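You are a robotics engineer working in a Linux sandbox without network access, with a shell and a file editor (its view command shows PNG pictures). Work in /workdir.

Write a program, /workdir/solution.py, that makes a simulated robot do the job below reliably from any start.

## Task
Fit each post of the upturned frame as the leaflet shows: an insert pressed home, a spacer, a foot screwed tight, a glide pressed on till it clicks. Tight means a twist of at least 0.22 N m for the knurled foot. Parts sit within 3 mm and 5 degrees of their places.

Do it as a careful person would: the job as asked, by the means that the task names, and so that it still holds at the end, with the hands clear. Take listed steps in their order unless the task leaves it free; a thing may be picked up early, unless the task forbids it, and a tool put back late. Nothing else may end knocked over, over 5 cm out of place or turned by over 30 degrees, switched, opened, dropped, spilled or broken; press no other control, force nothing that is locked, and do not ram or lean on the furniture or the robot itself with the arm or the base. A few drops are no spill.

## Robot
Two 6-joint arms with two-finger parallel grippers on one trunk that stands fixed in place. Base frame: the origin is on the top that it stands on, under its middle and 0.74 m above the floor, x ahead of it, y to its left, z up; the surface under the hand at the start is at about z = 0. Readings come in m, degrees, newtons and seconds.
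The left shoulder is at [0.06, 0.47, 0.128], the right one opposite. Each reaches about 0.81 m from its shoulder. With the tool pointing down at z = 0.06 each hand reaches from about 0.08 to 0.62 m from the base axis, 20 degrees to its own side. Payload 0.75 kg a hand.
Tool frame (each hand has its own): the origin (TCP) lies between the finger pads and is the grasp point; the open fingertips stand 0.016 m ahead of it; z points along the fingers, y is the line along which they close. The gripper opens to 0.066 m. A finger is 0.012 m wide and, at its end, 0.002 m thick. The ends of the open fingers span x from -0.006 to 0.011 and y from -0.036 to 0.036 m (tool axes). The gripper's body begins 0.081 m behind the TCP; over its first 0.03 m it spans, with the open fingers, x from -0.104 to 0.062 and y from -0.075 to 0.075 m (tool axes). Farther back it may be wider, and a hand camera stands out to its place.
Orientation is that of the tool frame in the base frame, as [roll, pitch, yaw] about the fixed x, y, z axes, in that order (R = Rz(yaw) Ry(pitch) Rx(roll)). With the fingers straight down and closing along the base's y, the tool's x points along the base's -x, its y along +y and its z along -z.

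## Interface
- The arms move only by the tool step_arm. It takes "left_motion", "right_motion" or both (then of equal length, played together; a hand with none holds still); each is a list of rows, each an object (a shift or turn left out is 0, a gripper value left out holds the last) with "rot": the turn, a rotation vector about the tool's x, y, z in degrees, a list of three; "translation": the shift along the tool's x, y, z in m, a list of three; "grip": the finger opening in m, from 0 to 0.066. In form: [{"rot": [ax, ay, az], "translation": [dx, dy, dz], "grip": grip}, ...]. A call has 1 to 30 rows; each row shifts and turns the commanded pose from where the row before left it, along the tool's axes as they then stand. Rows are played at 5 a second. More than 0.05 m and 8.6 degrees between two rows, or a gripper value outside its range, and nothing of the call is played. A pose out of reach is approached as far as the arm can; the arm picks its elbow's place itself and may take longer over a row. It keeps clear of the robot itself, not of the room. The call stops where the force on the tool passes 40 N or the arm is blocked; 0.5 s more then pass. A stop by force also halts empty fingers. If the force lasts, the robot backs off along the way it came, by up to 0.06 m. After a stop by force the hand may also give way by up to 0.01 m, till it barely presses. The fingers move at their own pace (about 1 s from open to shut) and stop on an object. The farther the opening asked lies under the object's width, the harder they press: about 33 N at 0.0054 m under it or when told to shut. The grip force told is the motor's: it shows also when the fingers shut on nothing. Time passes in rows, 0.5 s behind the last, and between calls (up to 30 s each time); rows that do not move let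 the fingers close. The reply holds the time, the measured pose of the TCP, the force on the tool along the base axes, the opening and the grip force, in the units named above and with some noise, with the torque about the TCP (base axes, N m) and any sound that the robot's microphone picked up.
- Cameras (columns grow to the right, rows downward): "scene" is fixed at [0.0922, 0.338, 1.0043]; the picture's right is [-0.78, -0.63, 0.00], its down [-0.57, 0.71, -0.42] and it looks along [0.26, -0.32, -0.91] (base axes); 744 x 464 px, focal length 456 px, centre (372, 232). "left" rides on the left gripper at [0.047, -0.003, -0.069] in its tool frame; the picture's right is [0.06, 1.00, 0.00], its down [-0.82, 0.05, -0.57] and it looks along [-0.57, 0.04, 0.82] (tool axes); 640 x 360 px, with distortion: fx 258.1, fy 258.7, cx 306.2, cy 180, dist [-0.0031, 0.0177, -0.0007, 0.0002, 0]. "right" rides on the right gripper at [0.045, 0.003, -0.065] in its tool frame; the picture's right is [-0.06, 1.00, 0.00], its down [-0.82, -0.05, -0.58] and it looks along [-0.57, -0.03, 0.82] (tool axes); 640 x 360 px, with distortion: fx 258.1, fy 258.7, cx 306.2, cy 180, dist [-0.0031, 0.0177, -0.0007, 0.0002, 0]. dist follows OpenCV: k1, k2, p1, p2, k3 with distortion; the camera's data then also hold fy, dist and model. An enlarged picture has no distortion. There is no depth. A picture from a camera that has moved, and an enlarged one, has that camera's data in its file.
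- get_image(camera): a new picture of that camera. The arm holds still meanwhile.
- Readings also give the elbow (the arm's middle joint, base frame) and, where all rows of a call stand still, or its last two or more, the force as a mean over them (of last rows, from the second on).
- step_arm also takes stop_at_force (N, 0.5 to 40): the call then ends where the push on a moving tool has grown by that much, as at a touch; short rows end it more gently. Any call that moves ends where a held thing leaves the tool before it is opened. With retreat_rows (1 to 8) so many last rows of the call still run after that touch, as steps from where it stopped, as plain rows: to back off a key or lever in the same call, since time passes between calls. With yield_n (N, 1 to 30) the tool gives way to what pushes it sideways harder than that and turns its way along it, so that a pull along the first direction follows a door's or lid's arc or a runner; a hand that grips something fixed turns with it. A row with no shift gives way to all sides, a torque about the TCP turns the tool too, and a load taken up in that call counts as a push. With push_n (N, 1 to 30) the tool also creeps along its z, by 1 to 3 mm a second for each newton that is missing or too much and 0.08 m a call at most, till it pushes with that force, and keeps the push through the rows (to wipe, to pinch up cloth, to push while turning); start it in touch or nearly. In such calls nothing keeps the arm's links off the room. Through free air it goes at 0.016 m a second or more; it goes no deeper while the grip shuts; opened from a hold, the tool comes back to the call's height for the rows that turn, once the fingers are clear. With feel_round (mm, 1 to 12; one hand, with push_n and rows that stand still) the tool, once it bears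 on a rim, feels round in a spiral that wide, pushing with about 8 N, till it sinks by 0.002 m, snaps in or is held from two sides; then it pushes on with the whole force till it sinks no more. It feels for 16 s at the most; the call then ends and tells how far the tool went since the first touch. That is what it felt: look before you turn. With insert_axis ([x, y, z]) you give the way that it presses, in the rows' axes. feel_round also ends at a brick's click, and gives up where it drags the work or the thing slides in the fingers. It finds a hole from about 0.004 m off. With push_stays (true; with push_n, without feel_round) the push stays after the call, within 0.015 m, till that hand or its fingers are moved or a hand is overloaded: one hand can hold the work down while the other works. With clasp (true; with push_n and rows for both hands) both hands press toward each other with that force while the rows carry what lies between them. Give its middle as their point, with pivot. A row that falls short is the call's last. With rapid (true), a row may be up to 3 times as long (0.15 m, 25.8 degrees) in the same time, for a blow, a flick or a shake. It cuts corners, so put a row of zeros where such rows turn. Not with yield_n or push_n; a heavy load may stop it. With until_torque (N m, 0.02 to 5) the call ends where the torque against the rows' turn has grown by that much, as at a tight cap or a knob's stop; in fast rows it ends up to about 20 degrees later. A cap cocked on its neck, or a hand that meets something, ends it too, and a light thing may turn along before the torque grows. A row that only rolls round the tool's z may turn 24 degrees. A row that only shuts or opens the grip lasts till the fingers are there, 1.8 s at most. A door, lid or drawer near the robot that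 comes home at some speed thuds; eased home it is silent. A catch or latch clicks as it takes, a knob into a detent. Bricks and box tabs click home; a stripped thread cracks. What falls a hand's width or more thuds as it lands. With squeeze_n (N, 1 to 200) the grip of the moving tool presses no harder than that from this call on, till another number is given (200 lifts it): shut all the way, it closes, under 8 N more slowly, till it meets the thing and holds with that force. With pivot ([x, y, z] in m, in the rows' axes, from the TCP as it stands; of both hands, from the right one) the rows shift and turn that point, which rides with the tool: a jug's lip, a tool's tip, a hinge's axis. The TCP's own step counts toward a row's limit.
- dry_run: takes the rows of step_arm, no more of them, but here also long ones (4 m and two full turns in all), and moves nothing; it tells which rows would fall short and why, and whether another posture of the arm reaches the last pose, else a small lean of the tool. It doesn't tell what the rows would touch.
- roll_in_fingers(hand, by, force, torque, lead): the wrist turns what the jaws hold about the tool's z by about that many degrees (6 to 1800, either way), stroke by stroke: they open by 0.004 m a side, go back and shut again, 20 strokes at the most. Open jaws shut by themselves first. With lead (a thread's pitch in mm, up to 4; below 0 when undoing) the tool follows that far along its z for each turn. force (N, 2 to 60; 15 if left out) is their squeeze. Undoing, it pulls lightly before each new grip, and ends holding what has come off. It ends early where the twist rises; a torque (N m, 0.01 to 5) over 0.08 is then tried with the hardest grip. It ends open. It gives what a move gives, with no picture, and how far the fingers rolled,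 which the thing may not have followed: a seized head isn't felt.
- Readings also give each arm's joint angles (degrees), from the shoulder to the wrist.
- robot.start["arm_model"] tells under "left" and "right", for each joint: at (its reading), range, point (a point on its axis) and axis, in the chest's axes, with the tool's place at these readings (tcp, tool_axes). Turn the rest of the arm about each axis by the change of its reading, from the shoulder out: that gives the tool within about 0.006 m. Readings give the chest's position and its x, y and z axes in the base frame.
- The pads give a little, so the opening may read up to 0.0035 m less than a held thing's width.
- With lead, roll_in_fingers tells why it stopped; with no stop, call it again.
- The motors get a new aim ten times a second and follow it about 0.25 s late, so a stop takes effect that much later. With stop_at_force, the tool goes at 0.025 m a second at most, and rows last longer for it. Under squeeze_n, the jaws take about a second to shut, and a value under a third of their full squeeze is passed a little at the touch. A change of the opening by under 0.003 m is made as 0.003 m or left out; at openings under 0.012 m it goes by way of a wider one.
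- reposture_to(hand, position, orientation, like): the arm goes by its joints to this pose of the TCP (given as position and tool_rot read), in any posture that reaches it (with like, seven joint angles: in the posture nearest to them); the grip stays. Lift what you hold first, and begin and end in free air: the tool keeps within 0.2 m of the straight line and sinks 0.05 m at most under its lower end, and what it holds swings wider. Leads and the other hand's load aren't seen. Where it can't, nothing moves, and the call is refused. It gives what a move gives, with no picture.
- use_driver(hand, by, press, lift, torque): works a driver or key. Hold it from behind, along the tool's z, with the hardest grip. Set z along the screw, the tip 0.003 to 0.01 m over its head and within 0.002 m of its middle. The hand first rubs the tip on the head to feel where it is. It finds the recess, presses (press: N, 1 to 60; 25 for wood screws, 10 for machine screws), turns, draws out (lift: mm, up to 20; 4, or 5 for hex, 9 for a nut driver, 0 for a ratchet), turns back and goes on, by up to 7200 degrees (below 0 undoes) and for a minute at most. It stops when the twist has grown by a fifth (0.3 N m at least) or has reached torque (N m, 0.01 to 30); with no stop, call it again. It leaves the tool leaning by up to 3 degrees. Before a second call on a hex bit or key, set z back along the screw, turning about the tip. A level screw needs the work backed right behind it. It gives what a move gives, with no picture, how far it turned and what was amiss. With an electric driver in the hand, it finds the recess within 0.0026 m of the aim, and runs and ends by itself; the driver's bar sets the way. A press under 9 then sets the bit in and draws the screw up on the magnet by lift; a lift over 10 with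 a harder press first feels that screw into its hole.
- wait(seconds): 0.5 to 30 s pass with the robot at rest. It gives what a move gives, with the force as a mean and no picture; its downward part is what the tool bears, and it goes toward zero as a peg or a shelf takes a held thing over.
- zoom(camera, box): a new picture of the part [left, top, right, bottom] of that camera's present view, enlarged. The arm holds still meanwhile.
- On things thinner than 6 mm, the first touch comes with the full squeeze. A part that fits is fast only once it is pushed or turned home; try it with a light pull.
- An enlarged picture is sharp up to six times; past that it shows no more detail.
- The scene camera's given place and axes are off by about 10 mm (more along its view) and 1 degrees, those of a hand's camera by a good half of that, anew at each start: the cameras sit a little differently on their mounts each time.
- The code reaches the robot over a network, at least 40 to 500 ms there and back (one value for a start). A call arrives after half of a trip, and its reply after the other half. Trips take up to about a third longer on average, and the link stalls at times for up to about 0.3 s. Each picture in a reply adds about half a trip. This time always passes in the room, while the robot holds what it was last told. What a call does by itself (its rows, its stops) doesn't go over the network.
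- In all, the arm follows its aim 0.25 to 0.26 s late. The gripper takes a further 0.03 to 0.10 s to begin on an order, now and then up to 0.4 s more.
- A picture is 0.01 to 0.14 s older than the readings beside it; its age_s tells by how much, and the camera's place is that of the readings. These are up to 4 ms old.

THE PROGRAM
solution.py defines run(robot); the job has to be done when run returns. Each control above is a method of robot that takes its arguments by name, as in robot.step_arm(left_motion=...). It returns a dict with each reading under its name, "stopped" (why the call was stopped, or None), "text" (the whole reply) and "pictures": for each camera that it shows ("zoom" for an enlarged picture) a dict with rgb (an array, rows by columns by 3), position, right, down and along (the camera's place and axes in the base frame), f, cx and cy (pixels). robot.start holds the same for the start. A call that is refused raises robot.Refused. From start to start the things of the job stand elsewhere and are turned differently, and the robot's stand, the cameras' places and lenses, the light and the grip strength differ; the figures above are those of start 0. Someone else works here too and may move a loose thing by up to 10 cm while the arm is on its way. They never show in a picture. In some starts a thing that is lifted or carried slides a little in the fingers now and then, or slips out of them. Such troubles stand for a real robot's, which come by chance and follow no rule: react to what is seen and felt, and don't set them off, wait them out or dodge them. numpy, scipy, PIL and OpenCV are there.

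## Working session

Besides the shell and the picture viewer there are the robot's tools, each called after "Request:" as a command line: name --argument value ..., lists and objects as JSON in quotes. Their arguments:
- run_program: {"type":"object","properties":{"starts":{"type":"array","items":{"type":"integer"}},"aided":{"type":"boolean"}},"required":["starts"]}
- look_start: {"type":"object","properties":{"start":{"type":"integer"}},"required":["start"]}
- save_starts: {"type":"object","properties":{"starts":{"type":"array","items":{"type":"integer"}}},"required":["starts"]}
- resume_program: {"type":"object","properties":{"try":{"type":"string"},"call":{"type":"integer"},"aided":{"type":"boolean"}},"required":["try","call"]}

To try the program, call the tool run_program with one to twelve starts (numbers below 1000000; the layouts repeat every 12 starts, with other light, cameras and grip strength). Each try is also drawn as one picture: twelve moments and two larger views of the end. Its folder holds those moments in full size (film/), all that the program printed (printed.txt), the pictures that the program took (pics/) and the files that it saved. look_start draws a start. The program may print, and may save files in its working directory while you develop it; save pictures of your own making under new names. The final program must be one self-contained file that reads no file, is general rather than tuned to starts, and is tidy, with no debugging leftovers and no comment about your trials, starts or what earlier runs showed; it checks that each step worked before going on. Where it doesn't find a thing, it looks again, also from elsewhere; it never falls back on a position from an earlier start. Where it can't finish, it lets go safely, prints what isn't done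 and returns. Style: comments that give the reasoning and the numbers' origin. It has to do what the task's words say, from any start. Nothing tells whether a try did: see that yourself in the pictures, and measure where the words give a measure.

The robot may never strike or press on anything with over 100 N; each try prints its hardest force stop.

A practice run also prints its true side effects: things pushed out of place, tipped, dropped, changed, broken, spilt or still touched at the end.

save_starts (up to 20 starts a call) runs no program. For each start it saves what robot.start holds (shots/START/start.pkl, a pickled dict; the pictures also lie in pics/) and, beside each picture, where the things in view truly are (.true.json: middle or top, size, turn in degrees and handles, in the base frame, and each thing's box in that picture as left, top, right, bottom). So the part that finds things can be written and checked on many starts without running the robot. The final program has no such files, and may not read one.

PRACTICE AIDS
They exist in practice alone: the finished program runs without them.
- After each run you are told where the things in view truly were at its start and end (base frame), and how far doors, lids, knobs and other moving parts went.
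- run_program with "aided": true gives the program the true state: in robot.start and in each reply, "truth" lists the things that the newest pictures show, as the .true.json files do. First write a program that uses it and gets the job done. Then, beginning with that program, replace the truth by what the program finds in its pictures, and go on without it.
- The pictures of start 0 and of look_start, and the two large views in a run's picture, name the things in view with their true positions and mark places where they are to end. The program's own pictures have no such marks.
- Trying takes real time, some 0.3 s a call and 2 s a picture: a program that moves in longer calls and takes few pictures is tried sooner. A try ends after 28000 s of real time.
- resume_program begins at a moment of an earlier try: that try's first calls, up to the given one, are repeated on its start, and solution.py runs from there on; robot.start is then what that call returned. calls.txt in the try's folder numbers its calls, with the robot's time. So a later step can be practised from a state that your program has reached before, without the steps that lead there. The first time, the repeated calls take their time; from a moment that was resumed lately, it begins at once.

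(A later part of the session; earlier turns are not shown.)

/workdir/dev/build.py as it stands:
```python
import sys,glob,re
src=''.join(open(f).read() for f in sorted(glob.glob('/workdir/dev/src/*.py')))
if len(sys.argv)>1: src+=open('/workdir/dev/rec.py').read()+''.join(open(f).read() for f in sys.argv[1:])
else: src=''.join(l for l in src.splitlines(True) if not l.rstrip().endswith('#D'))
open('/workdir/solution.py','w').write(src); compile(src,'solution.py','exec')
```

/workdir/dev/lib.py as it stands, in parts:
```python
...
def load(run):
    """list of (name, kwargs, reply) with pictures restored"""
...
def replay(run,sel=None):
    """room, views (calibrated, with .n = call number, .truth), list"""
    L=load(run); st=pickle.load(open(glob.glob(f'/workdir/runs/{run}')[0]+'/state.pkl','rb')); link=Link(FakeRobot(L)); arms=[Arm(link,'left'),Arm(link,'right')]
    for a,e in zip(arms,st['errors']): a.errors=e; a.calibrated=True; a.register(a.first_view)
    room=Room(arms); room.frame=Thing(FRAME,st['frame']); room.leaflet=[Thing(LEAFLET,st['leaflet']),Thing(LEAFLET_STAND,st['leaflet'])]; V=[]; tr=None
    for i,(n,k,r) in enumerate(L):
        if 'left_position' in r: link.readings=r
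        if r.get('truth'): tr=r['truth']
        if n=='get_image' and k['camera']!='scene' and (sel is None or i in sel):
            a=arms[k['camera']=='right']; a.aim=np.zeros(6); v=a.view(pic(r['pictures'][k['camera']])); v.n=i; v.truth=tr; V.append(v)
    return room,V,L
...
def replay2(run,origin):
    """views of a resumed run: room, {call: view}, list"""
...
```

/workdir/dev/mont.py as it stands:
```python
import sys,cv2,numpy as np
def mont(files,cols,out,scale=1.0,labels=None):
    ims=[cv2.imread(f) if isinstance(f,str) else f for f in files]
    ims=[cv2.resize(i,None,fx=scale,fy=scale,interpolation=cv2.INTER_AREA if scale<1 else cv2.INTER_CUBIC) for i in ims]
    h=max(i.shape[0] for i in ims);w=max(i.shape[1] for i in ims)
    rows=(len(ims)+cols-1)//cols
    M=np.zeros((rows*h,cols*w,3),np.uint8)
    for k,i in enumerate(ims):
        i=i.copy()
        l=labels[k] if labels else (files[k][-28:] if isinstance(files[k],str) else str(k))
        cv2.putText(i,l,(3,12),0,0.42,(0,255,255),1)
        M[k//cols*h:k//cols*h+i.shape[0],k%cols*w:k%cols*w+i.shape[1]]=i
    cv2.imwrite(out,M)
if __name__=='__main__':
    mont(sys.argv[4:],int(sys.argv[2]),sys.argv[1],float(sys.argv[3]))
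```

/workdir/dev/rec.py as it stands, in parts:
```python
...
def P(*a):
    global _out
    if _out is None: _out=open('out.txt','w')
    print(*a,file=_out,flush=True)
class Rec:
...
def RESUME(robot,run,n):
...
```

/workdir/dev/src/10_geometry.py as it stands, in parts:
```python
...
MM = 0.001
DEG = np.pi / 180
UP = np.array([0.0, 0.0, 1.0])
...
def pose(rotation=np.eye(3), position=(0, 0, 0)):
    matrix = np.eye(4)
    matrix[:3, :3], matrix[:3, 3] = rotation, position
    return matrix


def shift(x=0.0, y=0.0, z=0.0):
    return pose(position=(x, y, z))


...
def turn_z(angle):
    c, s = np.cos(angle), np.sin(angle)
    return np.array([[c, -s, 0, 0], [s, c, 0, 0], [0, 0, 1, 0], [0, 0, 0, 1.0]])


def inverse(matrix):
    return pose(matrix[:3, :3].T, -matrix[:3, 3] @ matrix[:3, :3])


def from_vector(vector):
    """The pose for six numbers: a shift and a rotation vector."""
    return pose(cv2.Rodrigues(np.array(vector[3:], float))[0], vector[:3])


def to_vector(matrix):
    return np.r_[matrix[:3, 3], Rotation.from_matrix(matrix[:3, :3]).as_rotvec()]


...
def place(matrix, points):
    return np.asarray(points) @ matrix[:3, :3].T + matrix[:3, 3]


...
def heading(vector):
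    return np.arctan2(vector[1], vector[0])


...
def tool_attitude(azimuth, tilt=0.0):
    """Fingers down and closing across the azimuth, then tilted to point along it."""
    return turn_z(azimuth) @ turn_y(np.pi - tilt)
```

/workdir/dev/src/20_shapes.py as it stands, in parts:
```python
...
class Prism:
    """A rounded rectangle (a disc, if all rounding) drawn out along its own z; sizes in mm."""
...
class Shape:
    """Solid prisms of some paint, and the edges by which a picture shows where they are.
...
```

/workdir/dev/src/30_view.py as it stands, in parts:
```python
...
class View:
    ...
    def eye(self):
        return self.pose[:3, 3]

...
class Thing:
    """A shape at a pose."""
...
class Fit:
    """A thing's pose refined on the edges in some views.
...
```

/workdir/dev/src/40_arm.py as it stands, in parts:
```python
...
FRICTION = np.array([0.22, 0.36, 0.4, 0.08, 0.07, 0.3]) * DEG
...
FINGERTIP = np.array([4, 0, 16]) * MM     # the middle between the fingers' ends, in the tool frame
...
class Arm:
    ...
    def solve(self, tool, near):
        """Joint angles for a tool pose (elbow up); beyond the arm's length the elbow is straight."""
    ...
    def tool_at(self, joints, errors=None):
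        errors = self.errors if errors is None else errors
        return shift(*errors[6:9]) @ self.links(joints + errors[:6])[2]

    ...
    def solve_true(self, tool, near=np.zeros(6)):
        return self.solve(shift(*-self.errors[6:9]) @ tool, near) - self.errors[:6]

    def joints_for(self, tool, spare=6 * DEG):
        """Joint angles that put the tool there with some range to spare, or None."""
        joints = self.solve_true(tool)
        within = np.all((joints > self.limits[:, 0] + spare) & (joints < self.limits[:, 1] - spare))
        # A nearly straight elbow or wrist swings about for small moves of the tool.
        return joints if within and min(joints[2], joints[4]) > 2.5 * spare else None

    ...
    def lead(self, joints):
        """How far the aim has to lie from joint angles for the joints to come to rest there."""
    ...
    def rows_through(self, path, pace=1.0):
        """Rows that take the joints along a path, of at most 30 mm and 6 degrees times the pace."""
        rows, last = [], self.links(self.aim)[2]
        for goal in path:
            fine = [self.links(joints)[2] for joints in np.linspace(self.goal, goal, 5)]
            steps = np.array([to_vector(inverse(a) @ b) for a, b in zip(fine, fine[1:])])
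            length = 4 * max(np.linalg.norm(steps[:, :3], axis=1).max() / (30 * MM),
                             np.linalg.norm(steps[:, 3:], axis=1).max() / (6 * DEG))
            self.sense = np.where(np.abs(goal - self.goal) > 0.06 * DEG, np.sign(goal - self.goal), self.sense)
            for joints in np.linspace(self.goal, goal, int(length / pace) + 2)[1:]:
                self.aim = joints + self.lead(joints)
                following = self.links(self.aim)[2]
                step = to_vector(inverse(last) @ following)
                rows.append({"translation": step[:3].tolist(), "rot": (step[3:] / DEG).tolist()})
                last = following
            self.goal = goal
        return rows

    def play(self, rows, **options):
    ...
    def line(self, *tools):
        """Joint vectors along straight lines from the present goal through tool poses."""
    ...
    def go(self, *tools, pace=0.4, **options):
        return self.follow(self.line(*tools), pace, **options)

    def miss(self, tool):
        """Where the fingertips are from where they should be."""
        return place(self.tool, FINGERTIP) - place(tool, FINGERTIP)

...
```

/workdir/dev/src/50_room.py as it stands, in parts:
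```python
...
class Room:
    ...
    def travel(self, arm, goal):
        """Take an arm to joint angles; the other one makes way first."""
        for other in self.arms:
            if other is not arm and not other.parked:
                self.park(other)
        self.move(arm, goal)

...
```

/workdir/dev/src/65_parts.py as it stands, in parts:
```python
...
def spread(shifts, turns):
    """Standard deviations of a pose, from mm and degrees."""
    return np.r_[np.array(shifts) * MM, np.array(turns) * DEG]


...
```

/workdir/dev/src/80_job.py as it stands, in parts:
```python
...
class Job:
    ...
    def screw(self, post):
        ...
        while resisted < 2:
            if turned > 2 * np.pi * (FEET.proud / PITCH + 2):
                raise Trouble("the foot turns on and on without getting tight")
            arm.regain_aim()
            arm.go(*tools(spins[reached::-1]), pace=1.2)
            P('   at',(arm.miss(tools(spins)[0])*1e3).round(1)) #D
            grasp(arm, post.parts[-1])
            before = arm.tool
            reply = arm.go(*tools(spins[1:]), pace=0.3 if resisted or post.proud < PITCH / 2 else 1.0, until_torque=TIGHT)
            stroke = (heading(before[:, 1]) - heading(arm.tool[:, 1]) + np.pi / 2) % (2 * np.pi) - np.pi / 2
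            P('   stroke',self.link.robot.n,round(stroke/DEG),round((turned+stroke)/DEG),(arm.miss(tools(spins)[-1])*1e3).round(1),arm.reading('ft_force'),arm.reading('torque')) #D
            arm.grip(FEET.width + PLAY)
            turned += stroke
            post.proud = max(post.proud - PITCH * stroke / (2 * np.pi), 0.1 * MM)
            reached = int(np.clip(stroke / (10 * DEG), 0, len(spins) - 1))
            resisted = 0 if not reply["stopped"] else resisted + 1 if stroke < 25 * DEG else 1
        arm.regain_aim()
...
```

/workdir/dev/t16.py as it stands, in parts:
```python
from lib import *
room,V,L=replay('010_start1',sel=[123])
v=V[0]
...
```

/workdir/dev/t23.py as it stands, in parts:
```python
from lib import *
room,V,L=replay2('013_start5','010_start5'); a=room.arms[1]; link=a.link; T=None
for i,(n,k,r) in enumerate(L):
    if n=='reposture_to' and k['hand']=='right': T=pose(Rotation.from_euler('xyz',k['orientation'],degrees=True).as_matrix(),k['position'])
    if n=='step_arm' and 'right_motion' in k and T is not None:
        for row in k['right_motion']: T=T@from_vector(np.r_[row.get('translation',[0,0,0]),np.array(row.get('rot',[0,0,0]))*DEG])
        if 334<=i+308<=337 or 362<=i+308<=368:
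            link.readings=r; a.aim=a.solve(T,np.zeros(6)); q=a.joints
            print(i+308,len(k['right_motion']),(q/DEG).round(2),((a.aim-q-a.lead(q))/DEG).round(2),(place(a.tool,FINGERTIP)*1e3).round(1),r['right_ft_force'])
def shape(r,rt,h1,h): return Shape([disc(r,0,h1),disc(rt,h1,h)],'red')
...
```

```bash
cd /workdir/dev && cat > t24.py <<'E'
from lib import *
def raw(run):
    L=[]
    with open(f'/workdir/runs/{run}/rec.pkl','rb') as f:
        while True:
            try: L.append(pickle.load(f))
            except EOFError: break
    return L
for run,org in (('013_start5','010_start5'),('010_start5','010_start5'),('010_start1','010_start1')):
  room,_,_=replay(org,sel=[]); L=raw(run)
  for a in room.arms:
    link=a.link; T=None; D=[]; s=a.side
    for i,(n,k,r) in enumerate(L):
        if n=='reposture_to' and k['hand']==s: T=pose(Rotation.from_euler('xyz',k['orientation'],degrees=True).as_matrix(),k['position'])
        if n=='step_arm' and s+'_motion' in k and T is not None:
            if r['stopped'] or 'push_n' in k: T=None; continue
            Q=[a.solve(T,np.zeros(6))]
            for row in k[s+'_motion']: T=T@from_vector(np.r_[row.get('translation',[0,0,0]),np.array(row.get('rot',[0,0,0]))*DEG]); Q.append(a.solve(T,Q[-1]))
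            if len(Q)<4 or 'until_torque' in k: continue
            link.readings=r; a.aim=Q[-1]; q=a.joints; d=(Q[-1]-Q[-4])/DEG
            if np.linalg.norm(r[s+'_ft_force'])>9: continue
            mono=np.all(np.diff(Q[-4:],axis=0)*d>0,axis=0)
            D.append(np.c_[(a.aim-q)/DEG,a.lead(q)/DEG,d*mono])
    D=np.array(D)
    if len(D)<30: continue
    print(run,s,len(D))
    for j in range(6):
      for lo,hi in ((.5,2.5),(2.5,99)):
        e,g,d=D[(np.abs(D[:,j,2])>lo)&(np.abs(D[:,j,2])<hi),j].T
        if len(e)<10: continue
        A=np.c_[np.ones(len(e)),g,np.sign(d),np.sign(d)*np.abs(g)] if j in (1,2) else np.c_[np.ones(len(e)),g,np.sign(d)]
        x=np.linalg.lstsq(A,e,rcond=None)[0]
        if j in (0,1,2,4): print('  ',j,lo,len(e),x.round(2),'sd',(e-A@x).std().round(2),'g',g.min().round(2),g.max().round(2))
E
python t24.py
```

```text
013_start5 left 66
   1 0.5 17 [ 0.61  1.73 -0.05  0.74] sd 0.2 g -1.26 -0.67
   2 0.5 21 [ 13.6   21.12 -14.35  22.02] sd 0.33 g -0.68 -0.53
   2 2.5 17 [-3.15 -4.    1.55 -1.66] sd 0.64 g -0.68 -0.53
   4 0.5 26 [0.13 1.03 0.19] sd 0.31 g -0.3 0.18
   4 2.5 11 [ 0.02  1.69 -0.09] sd 0.44 g -0.34 0.18
013_start5 right 425
   0 0.5 42 [-0.11  0.    0.34] sd 0.27 g 0.0 0.0
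   1 0.5 181 [ 0.16  1.08  1.06 -0.34] sd 0.28 g -1.11 -0.33
   1 2.5 130 [ 0.79  1.7  -0.02  0.82] sd 0.38 g -1.15 -0.33
   2 0.5 182 [-0.66 -0.15  0.75 -0.71] sd 0.32 g -0.63 -0.38
   2 2.5 103 [ 0.63  2.38 -0.67  2.2 ] sd 0.52 g -0.66 -0.42
   4 0.5 164 [-0.08  0.78  0.08] sd 0.29 g -0.3 0.25
   4 2.5 158 [-0.06  0.46  0.18] sd 0.36 g -0.3 0.25
010_start5 left 108
   0 0.5 11 [0.03 0.   0.17] sd 0.28 g 0.0 0.0
   1 0.5 36 [-0.13  1.08  0.69 -0.29] sd 0.21 g -1.13 -0.26
   1 2.5 25 [0.22 1.39 0.29 0.53] sd 0.3 g -1.16 -0.25
   2 0.5 49 [-0.2   0.51  0.4   0.05] sd 0.3 g -0.63 -0.39
   2 2.5 35 [ 0.69  2.7  -0.87  2.74] sd 0.38 g -0.64 -0.41
   4 0.5 54 [0.1  0.38 0.26] sd 0.28 g -0.21 0.03
   4 2.5 29 [-0.07 -0.71  0.1 ] sd 0.23 g -0.24 0.02
010_start1 left 51
   1 0.5 22 [0.35 1.92 0.41 0.17] sd 0.2 g -1.01 -0.29
   2 0.5 23 [ 0.02  0.81  1.03 -1.3 ] sd 0.18 g -0.56 -0.41
   2 2.5 11 [ 0.48  2.08 -0.75  2.53] sd 0.19 g -0.54 -0.45
   4 0.5 21 [-0.2  -5.71  0.09] sd 0.2 g -0.01 0.0
   4 2.5 12 [-0.1   4.68  0.12] sd 0.23 g -0.01 0.01
```

```bash
cd /workdir/dev && cat > e12.py <<'E'
def variant(arm,tool,mode):
    back=UP; out=[]
    goal=arm.solve_true(tool,arm.goal)
    run_up=arm.solve_true(shift(*8*MM*back)@tool,goal)-goal
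    rise=np.array([(place(arm.tool_at(goal+st),FINGERTIP)-place(tool,FINGERTIP))@back for st in np.eye(6)*DEG])
    least=1.5*FRICTION+.1*DEG
    run_up=np.where(np.abs(run_up)>least,run_up,np.where(rise<-.2*MM,-least,least))
    for attempt in range(4):
        if mode==0:
            rows=arm.rows_through(arm.line(shift(*8*MM*back)@tool),.25); arm.play(rows+arm.rows_through(arm.line(tool),.1),stop_at_force=25)
            out.append(arm.miss(tool)); arm.bias=arm.bias+.8*(arm.goal-arm.joints); arm.goal=arm.joints
        else:
            n=(0,6,14)[mode]
            rows=arm.rows_through([goal+run_up],.3)+[{}]
            rows+=arm.rows_through([goal+run_up*s for s in np.linspace(1,0,n+1)[1:]],1); 
            arm.play(rows); out.append(arm.miss(tool)); arm.bias=arm.bias+(.8,.6,.5,.5)[attempt]*(arm.goal-arm.joints)
    return out
def run(robot):
    robot=Rec(robot)
    try:
        job=RESUME(robot,'013_start5',667); room=job.room; R=[]
        for arm,poses in ((job.arms[1],[(.41,0,.22,54,26),(.26,0,.22,60,12),(.45,-.15,.1,40,20),(.3,-.25,.1,40,0),(.2,-.2,.1,140,0),(.52,-.2,.1,30,30)]),(job.arms[0],[(.41,0,.22,-54,26),(.26,.25,.22,-40,0),(.41,.25,.22,-60,0),(.3,.42,.1,0,0)])):
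            for x,y,z,az,tl in poses:
                tool=shift(x,y,z)@tool_attitude(az*DEG,tl*DEG); up=arm.joints_for(tool@shift(z=-.05)); 
                if up is None or arm.joints_for(tool) is None: P('skip',x,y); continue
                o=[]
                for mode in (0,1,2):
                    room.travel(arm,up); arm.go(shift(z=.012)@tool,pace=.5); o.append(variant(arm,tool,mode))
                o=np.array(o)*1e3; R.append(o); P(arm.side,x,y,'xy',np.linalg.norm(o[...,:2],axis=-1).round(1).tolist(),'z',o[...,2].round(1).tolist())
        R=np.array(R); P(np.sqrt((R[...,:2]**2).sum(-1).mean(0)).round(2),np.sqrt((R[...,2]**2).mean(0)).round(2))
    except Exception: P(traceback.format_exc())
    P('end',robot.n,time.time()-robot.t0,time.process_time())
E
python - <<'E'
p='src/40_arm.py'; s=open(p).read()
s=s.replace("np.abs(goal - self.goal) > 0.06 * DEG","np.abs(goal - self.goal) > 0.01 * DEG") if 0 else s
open(p,'w').write(s)
E
sed -i 's/rows+=arm.rows_through(\[goal+run_up\*s for s in np.linspace(1,0,n+1)\[1:\]\],1); /arm.sense=-np.sign(run_up); rows+=arm.rows_through([goal+run_up*s for s in np.linspace(1,0,n+1)[1:]],1)/' e12.py
python build.py e12.py
```

```text
(no output)
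```

Request:
resume_program --try "013_start5" --call 667

```text
start 5: the program ran to its end; ended at 1951 s after 183 calls; force stops 0; side effects: none; picture: runs/014_start5/film.png
truly, at the start (base frame, m): upturned stool frame middle [0.332, 0.12, 0.06], turned -90.0 degrees; brass spacer middle [0.33, 0.371, 0.006], turned -10.0 degrees; brass spacer middle [0.472, 0.087, 0.006], turned -166.0 degrees; brass spacer middle [0.395, 0.38, 0.006], turned 64.0 degrees; brass spacer middle [0.222, 0.435, 0.006], turned 99.0 degrees; push-in insert middle [0.469, 0.427, 0.015], turned 177.0 degrees; knurled foot middle [0.139, 0.172, 0.02], turned -178.0 degrees; rubber glide middle [0.477, -0.131, 0.006], turned 125.0 degrees; push-in insert middle [0.313, 0.47, 0.015], turned -120.0 degrees; knurled foot middle [0.117, -0.21, 0.023], turned 83.0 degrees; rubber glide middle [0.472, -0.04, 0.006], turned 146.0 degrees; push-in insert middle [0.254, 0.346, 0.015], turned 7.0 degrees; knurled foot middle [0.326, -0.103, 0.02], turned -122.0 degrees; rubber glide middle [0.559, -0.151, 0.006], turned 84.0 degrees; push-in insert middle [0.195, 0.27, 0.015], turned -173.0 degrees; knurled foot middle [0.217, -0.183, 0.024], turned -93.0 degrees
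truly, at the end (base frame, m): upturned stool frame middle [0.331, 0.117, 0.06], turned -90.0 degrees; brass spacer middle [0.405, -0.007, 0.132], turned -39.0 degrees; brass spacer middle [0.405, 0.243, 0.132], turned -121.0 degrees; brass spacer middle [0.256, -0.007, 0.132], turned 22.0 degrees; rubber glide middle [0.477, -0.131, 0.006], turned 125.0 degrees; push-in insert middle [0.256, -0.008, 0.115], turned -90.0 degrees; knurled foot middle [0.256, -0.008, 0.14], turned -170.0 degrees; rubber glide middle [0.472, -0.04, 0.006], turned 146.0 degrees; push-in insert middle [0.406, -0.008, 0.115], turned 0.0 degrees; knurled foot middle [0.406, -0.008, 0.14], turned -132.0 degrees; rubber glide middle [0.559, -0.151, 0.006], turned 84.0 degrees; push-in insert middle [0.405, 0.242, 0.115], turned -180.0 degrees; knurled foot middle [0.405, 0.242, 0.14], turned -59.0 degrees; rubber glide middle [0.501, -0.224, 0.006], turned 149.0 degrees; short tube middle [0.285, -0.43, 0.013], turned 0.0 degrees; short tube middle [0.445, -0.43, 0.013], turned 0.0 degrees
```

```bash
cd /workdir && cat runs/014_start5/out.txt | cut -c1-260
```

```text
right 0.41 0 xy [[4.3, 1.6, 2.4, 1.6], [1.6, 0.7, 0.5, 1.4], [1.1, 0.8, 0.8, 0.5]] z [[-0.9, 1.1, -1.3, -2.9], [-1.8, 4.3, -2.5, 3.1], [0.3, -0.7, -1.1, -3.6]]
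right 0.26 0 xy [[0.9, 0.1, 0.2, 1.0], [0.8, 1.8, 1.0, 0.9], [0.6, 1.6, 0.8, 1.2]] z [[-1.2, -0.8, -0.3, -1.5], [-1.6, 0.7, -0.3, 1.1], [-1.9, -5.0, 0.9, 1.3]]
right 0.45 -0.15 xy [[3.4, 0.4, 0.9, 0.2], [1.4, 1.9, 1.4, 1.4], [1.6, 0.7, 1.0, 0.6]] z [[-1.7, -0.6, -0.9, -2.2], [-2.1, -1.3, -0.9, -0.6], [-3.9, 0.8, 0.9, 0.5]]
right 0.3 -0.25 xy [[1.5, 1.7, 0.9, 1.3], [2.8, 0.7, 0.6, 0.6], [2.4, 0.6, 0.6, 1.1]] z [[-2.3, -0.9, -0.8, 0.7], [-1.5, -0.7, 0.5, 0.1], [-1.6, -1.5, -0.5, -0.6]]
right 0.2 -0.2 xy [[2.9, 1.4, 1.0, 0.8], [2.7, 1.9, 1.2, 0.9], [4.4, 2.3, 1.5, 0.5]] z [[-2.8, 0.2, -1.3, -0.2], [-3.8, -1.0, 0.5, -0.9], [-3.7, -1.9, -0.7, 0.8]]
right 0.52 -0.2 xy [[3.2, 2.9, 1.7, 2.2], [2.2, 0.4, 1.7, 1.9], [2.5, 0.7, 1.2, 1.4]] z [[-3.8, -2.9, 1.1, 1.2], [-3.9, -2.2, -0.2, -0.1], [-3.3, -1.6, 0.4, 1.4]]
left 0.41 0 xy [[2.4, 0.8, 2.3, 0.3], [1.5, 1.1, 0.9, 0.9], [1.0, 1.8, 0.4, 1.7]] z [[-4.3, -2.5, 0.5, -0.8], [-2.4, 2.3, 3.2, -1.6], [-7.4, -0.3, 0.5, 2.4]]
left 0.26 0.25 xy [[3.5, 0.8, 1.9, 1.1], [2.9, 1.8, 1.0, 0.3], [2.7, 1.3, 0.8, 1.0]] z [[1.8, -0.3, -1.8, -0.9], [-0.1, -0.1, -0.3, -0.4], [-0.7, -1.2, -0.3, 1.3]]
left 0.41 0.25 xy [[1.4, 0.9, 0.4, 0.6], [2.0, 1.8, 0.8, 1.0], [3.1, 1.0, 0.4, 0.2]] z [[-4.5, 1.0, 1.2, 3.0], [-2.0, 0.3, -0.8, 2.2], [-1.1, 0.9, -0.7, -0.3]]
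left 0.3 0.42 xy [[5.6, 0.6, 1.2, 0.6], [5.1, 1.7, 0.6, 1.3], [4.5, 1.4, 0.6, 1.0]] z [[2.8, 0.3, -0.8, -0.3], [1.7, 1.6, -0.1, 0.9], [1.3, 0.3, -0.0, -0.7]]
[[3.19 1.37 1.48 1.12]
 [2.56 1.49 1.03 1.14]
 [2.72 1.31 0.87 1.02]] [[2.89 1.38 1.08 1.67]
 [2.34 1.86 1.37 1.42]
 [3.24 1.93 0.67 1.62]]
end 850 263.53417778015137 3.736426851
```

```bash
cd /workdir/dev && cat > t25.py <<'E'
from lib import *
room,V,L=replay2('013_start5','010_start5')
for k in (0,.3,.6,1):
    out=[]
    for n in (678,703,723,743,763,784):
        v=V[n]; tool=v.arm.tool_at(v.joints); s=(38.6-v.opening*1e3)/2
        sh=Shape([Prism(19.2+k*s,19.2-s,19.2-s,0,10.5),Prism(18.2+k*s,18.2-s,18.2-s,10.5,12)],'red')
        at=shift(*place(tool,FINGERTIP)-[0,0,.004])@turn_z(heading(tool[:,1])-np.pi/2)
        f=Fit([v],Thing(sh,at),spread((4,4,4),(.2,.2,.2)),windows=(12,8,5,3,2,1.5)); out.append((round(f.quality,2),*(to_vector(inverse(at)@f.pose)[:3]*1e3).round(1)))
    print(k,np.array(out).T.tolist())
E
python t25.py
```

```text
0 [[0.86, 0.99, 0.95, 0.88, 0.96, 0.97], [-2.0, -1.5, -2.9, 1.8, -2.2, -1.5], [0.2, 0.2, 0.3, 0.3, 0.3, 0.2], [-2.5, -0.4, -0.3, 0.5, -0.9, 0.1]]
0.3 [[0.83, 0.92, 0.93, 0.89, 0.89, 0.95], [-0.4, 0.1, -1.5, 2.1, -0.7, -0.1], [-0.0, 0.0, 0.2, 0.1, 0.0, 0.0], [-3.6, -1.9, -1.5, -1.9, -2.4, -1.1]]
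0.6 [[0.77, 0.75, 0.87, 0.85, 0.74, 0.87], [1.2, 1.6, -0.1, 2.5, 1.0, 1.4], [-0.2, -0.1, 0.0, -0.1, -0.2, -0.2], [-4.7, -3.3, -2.8, -4.3, -3.9, -2.4]]
1 [[0.66, 0.63, 0.71, 0.73, 0.6, 0.67], [3.5, 3.8, 2.0, 2.9, 3.3, 3.4], [-0.3, -0.4, -0.2, -0.5, -0.4, -0.4], [-6.2, -5.2, -4.6, -7.9, -6.1, -4.1]]
```

```bash
cd /workdir; ls; ls dev dev/src; wc -l dev/src/*
```

```text
dev
pics
runs
shots
solution.py
start0
dev:
a.png
b.png
base.py
build.py
cams.pkl
e1.py
e10.py
e11.py
e12.py
e2.py
e3.py
e4.py
e5.py
e6.py
e7.py
e8.py
e9.py
ecommon.py
kin.py
lib.py
mont.py
rec.py
src
t1.py
t10.py
t11.py
t12.py
t13.py
t14.py
t15.py
t16.py
t17.py
t18.py
t19.py
t2.py
t20.py
t21.py
t22.py
t23.py
t24.py
t25.py
t3.py
t4.py
t5.py
t6.py
t7.py
t8.py
t9.py
v0.py
v1.py

dev/src:
10_geometry.py
20_shapes.py
30_view.py
40_arm.py
50_room.py
60_survey.py
65_parts.py
70_hands.py
80_job.py
   93 dev/src/10_geometry.py
  184 dev/src/20_shapes.py
  195 dev/src/30_view.py
  252 dev/src/40_arm.py
  115 dev/src/50_room.py
  356 dev/src/60_survey.py
  189 dev/src/65_parts.py
  214 dev/src/70_hands.py
  362 dev/src/80_job.py
 1960 total
```

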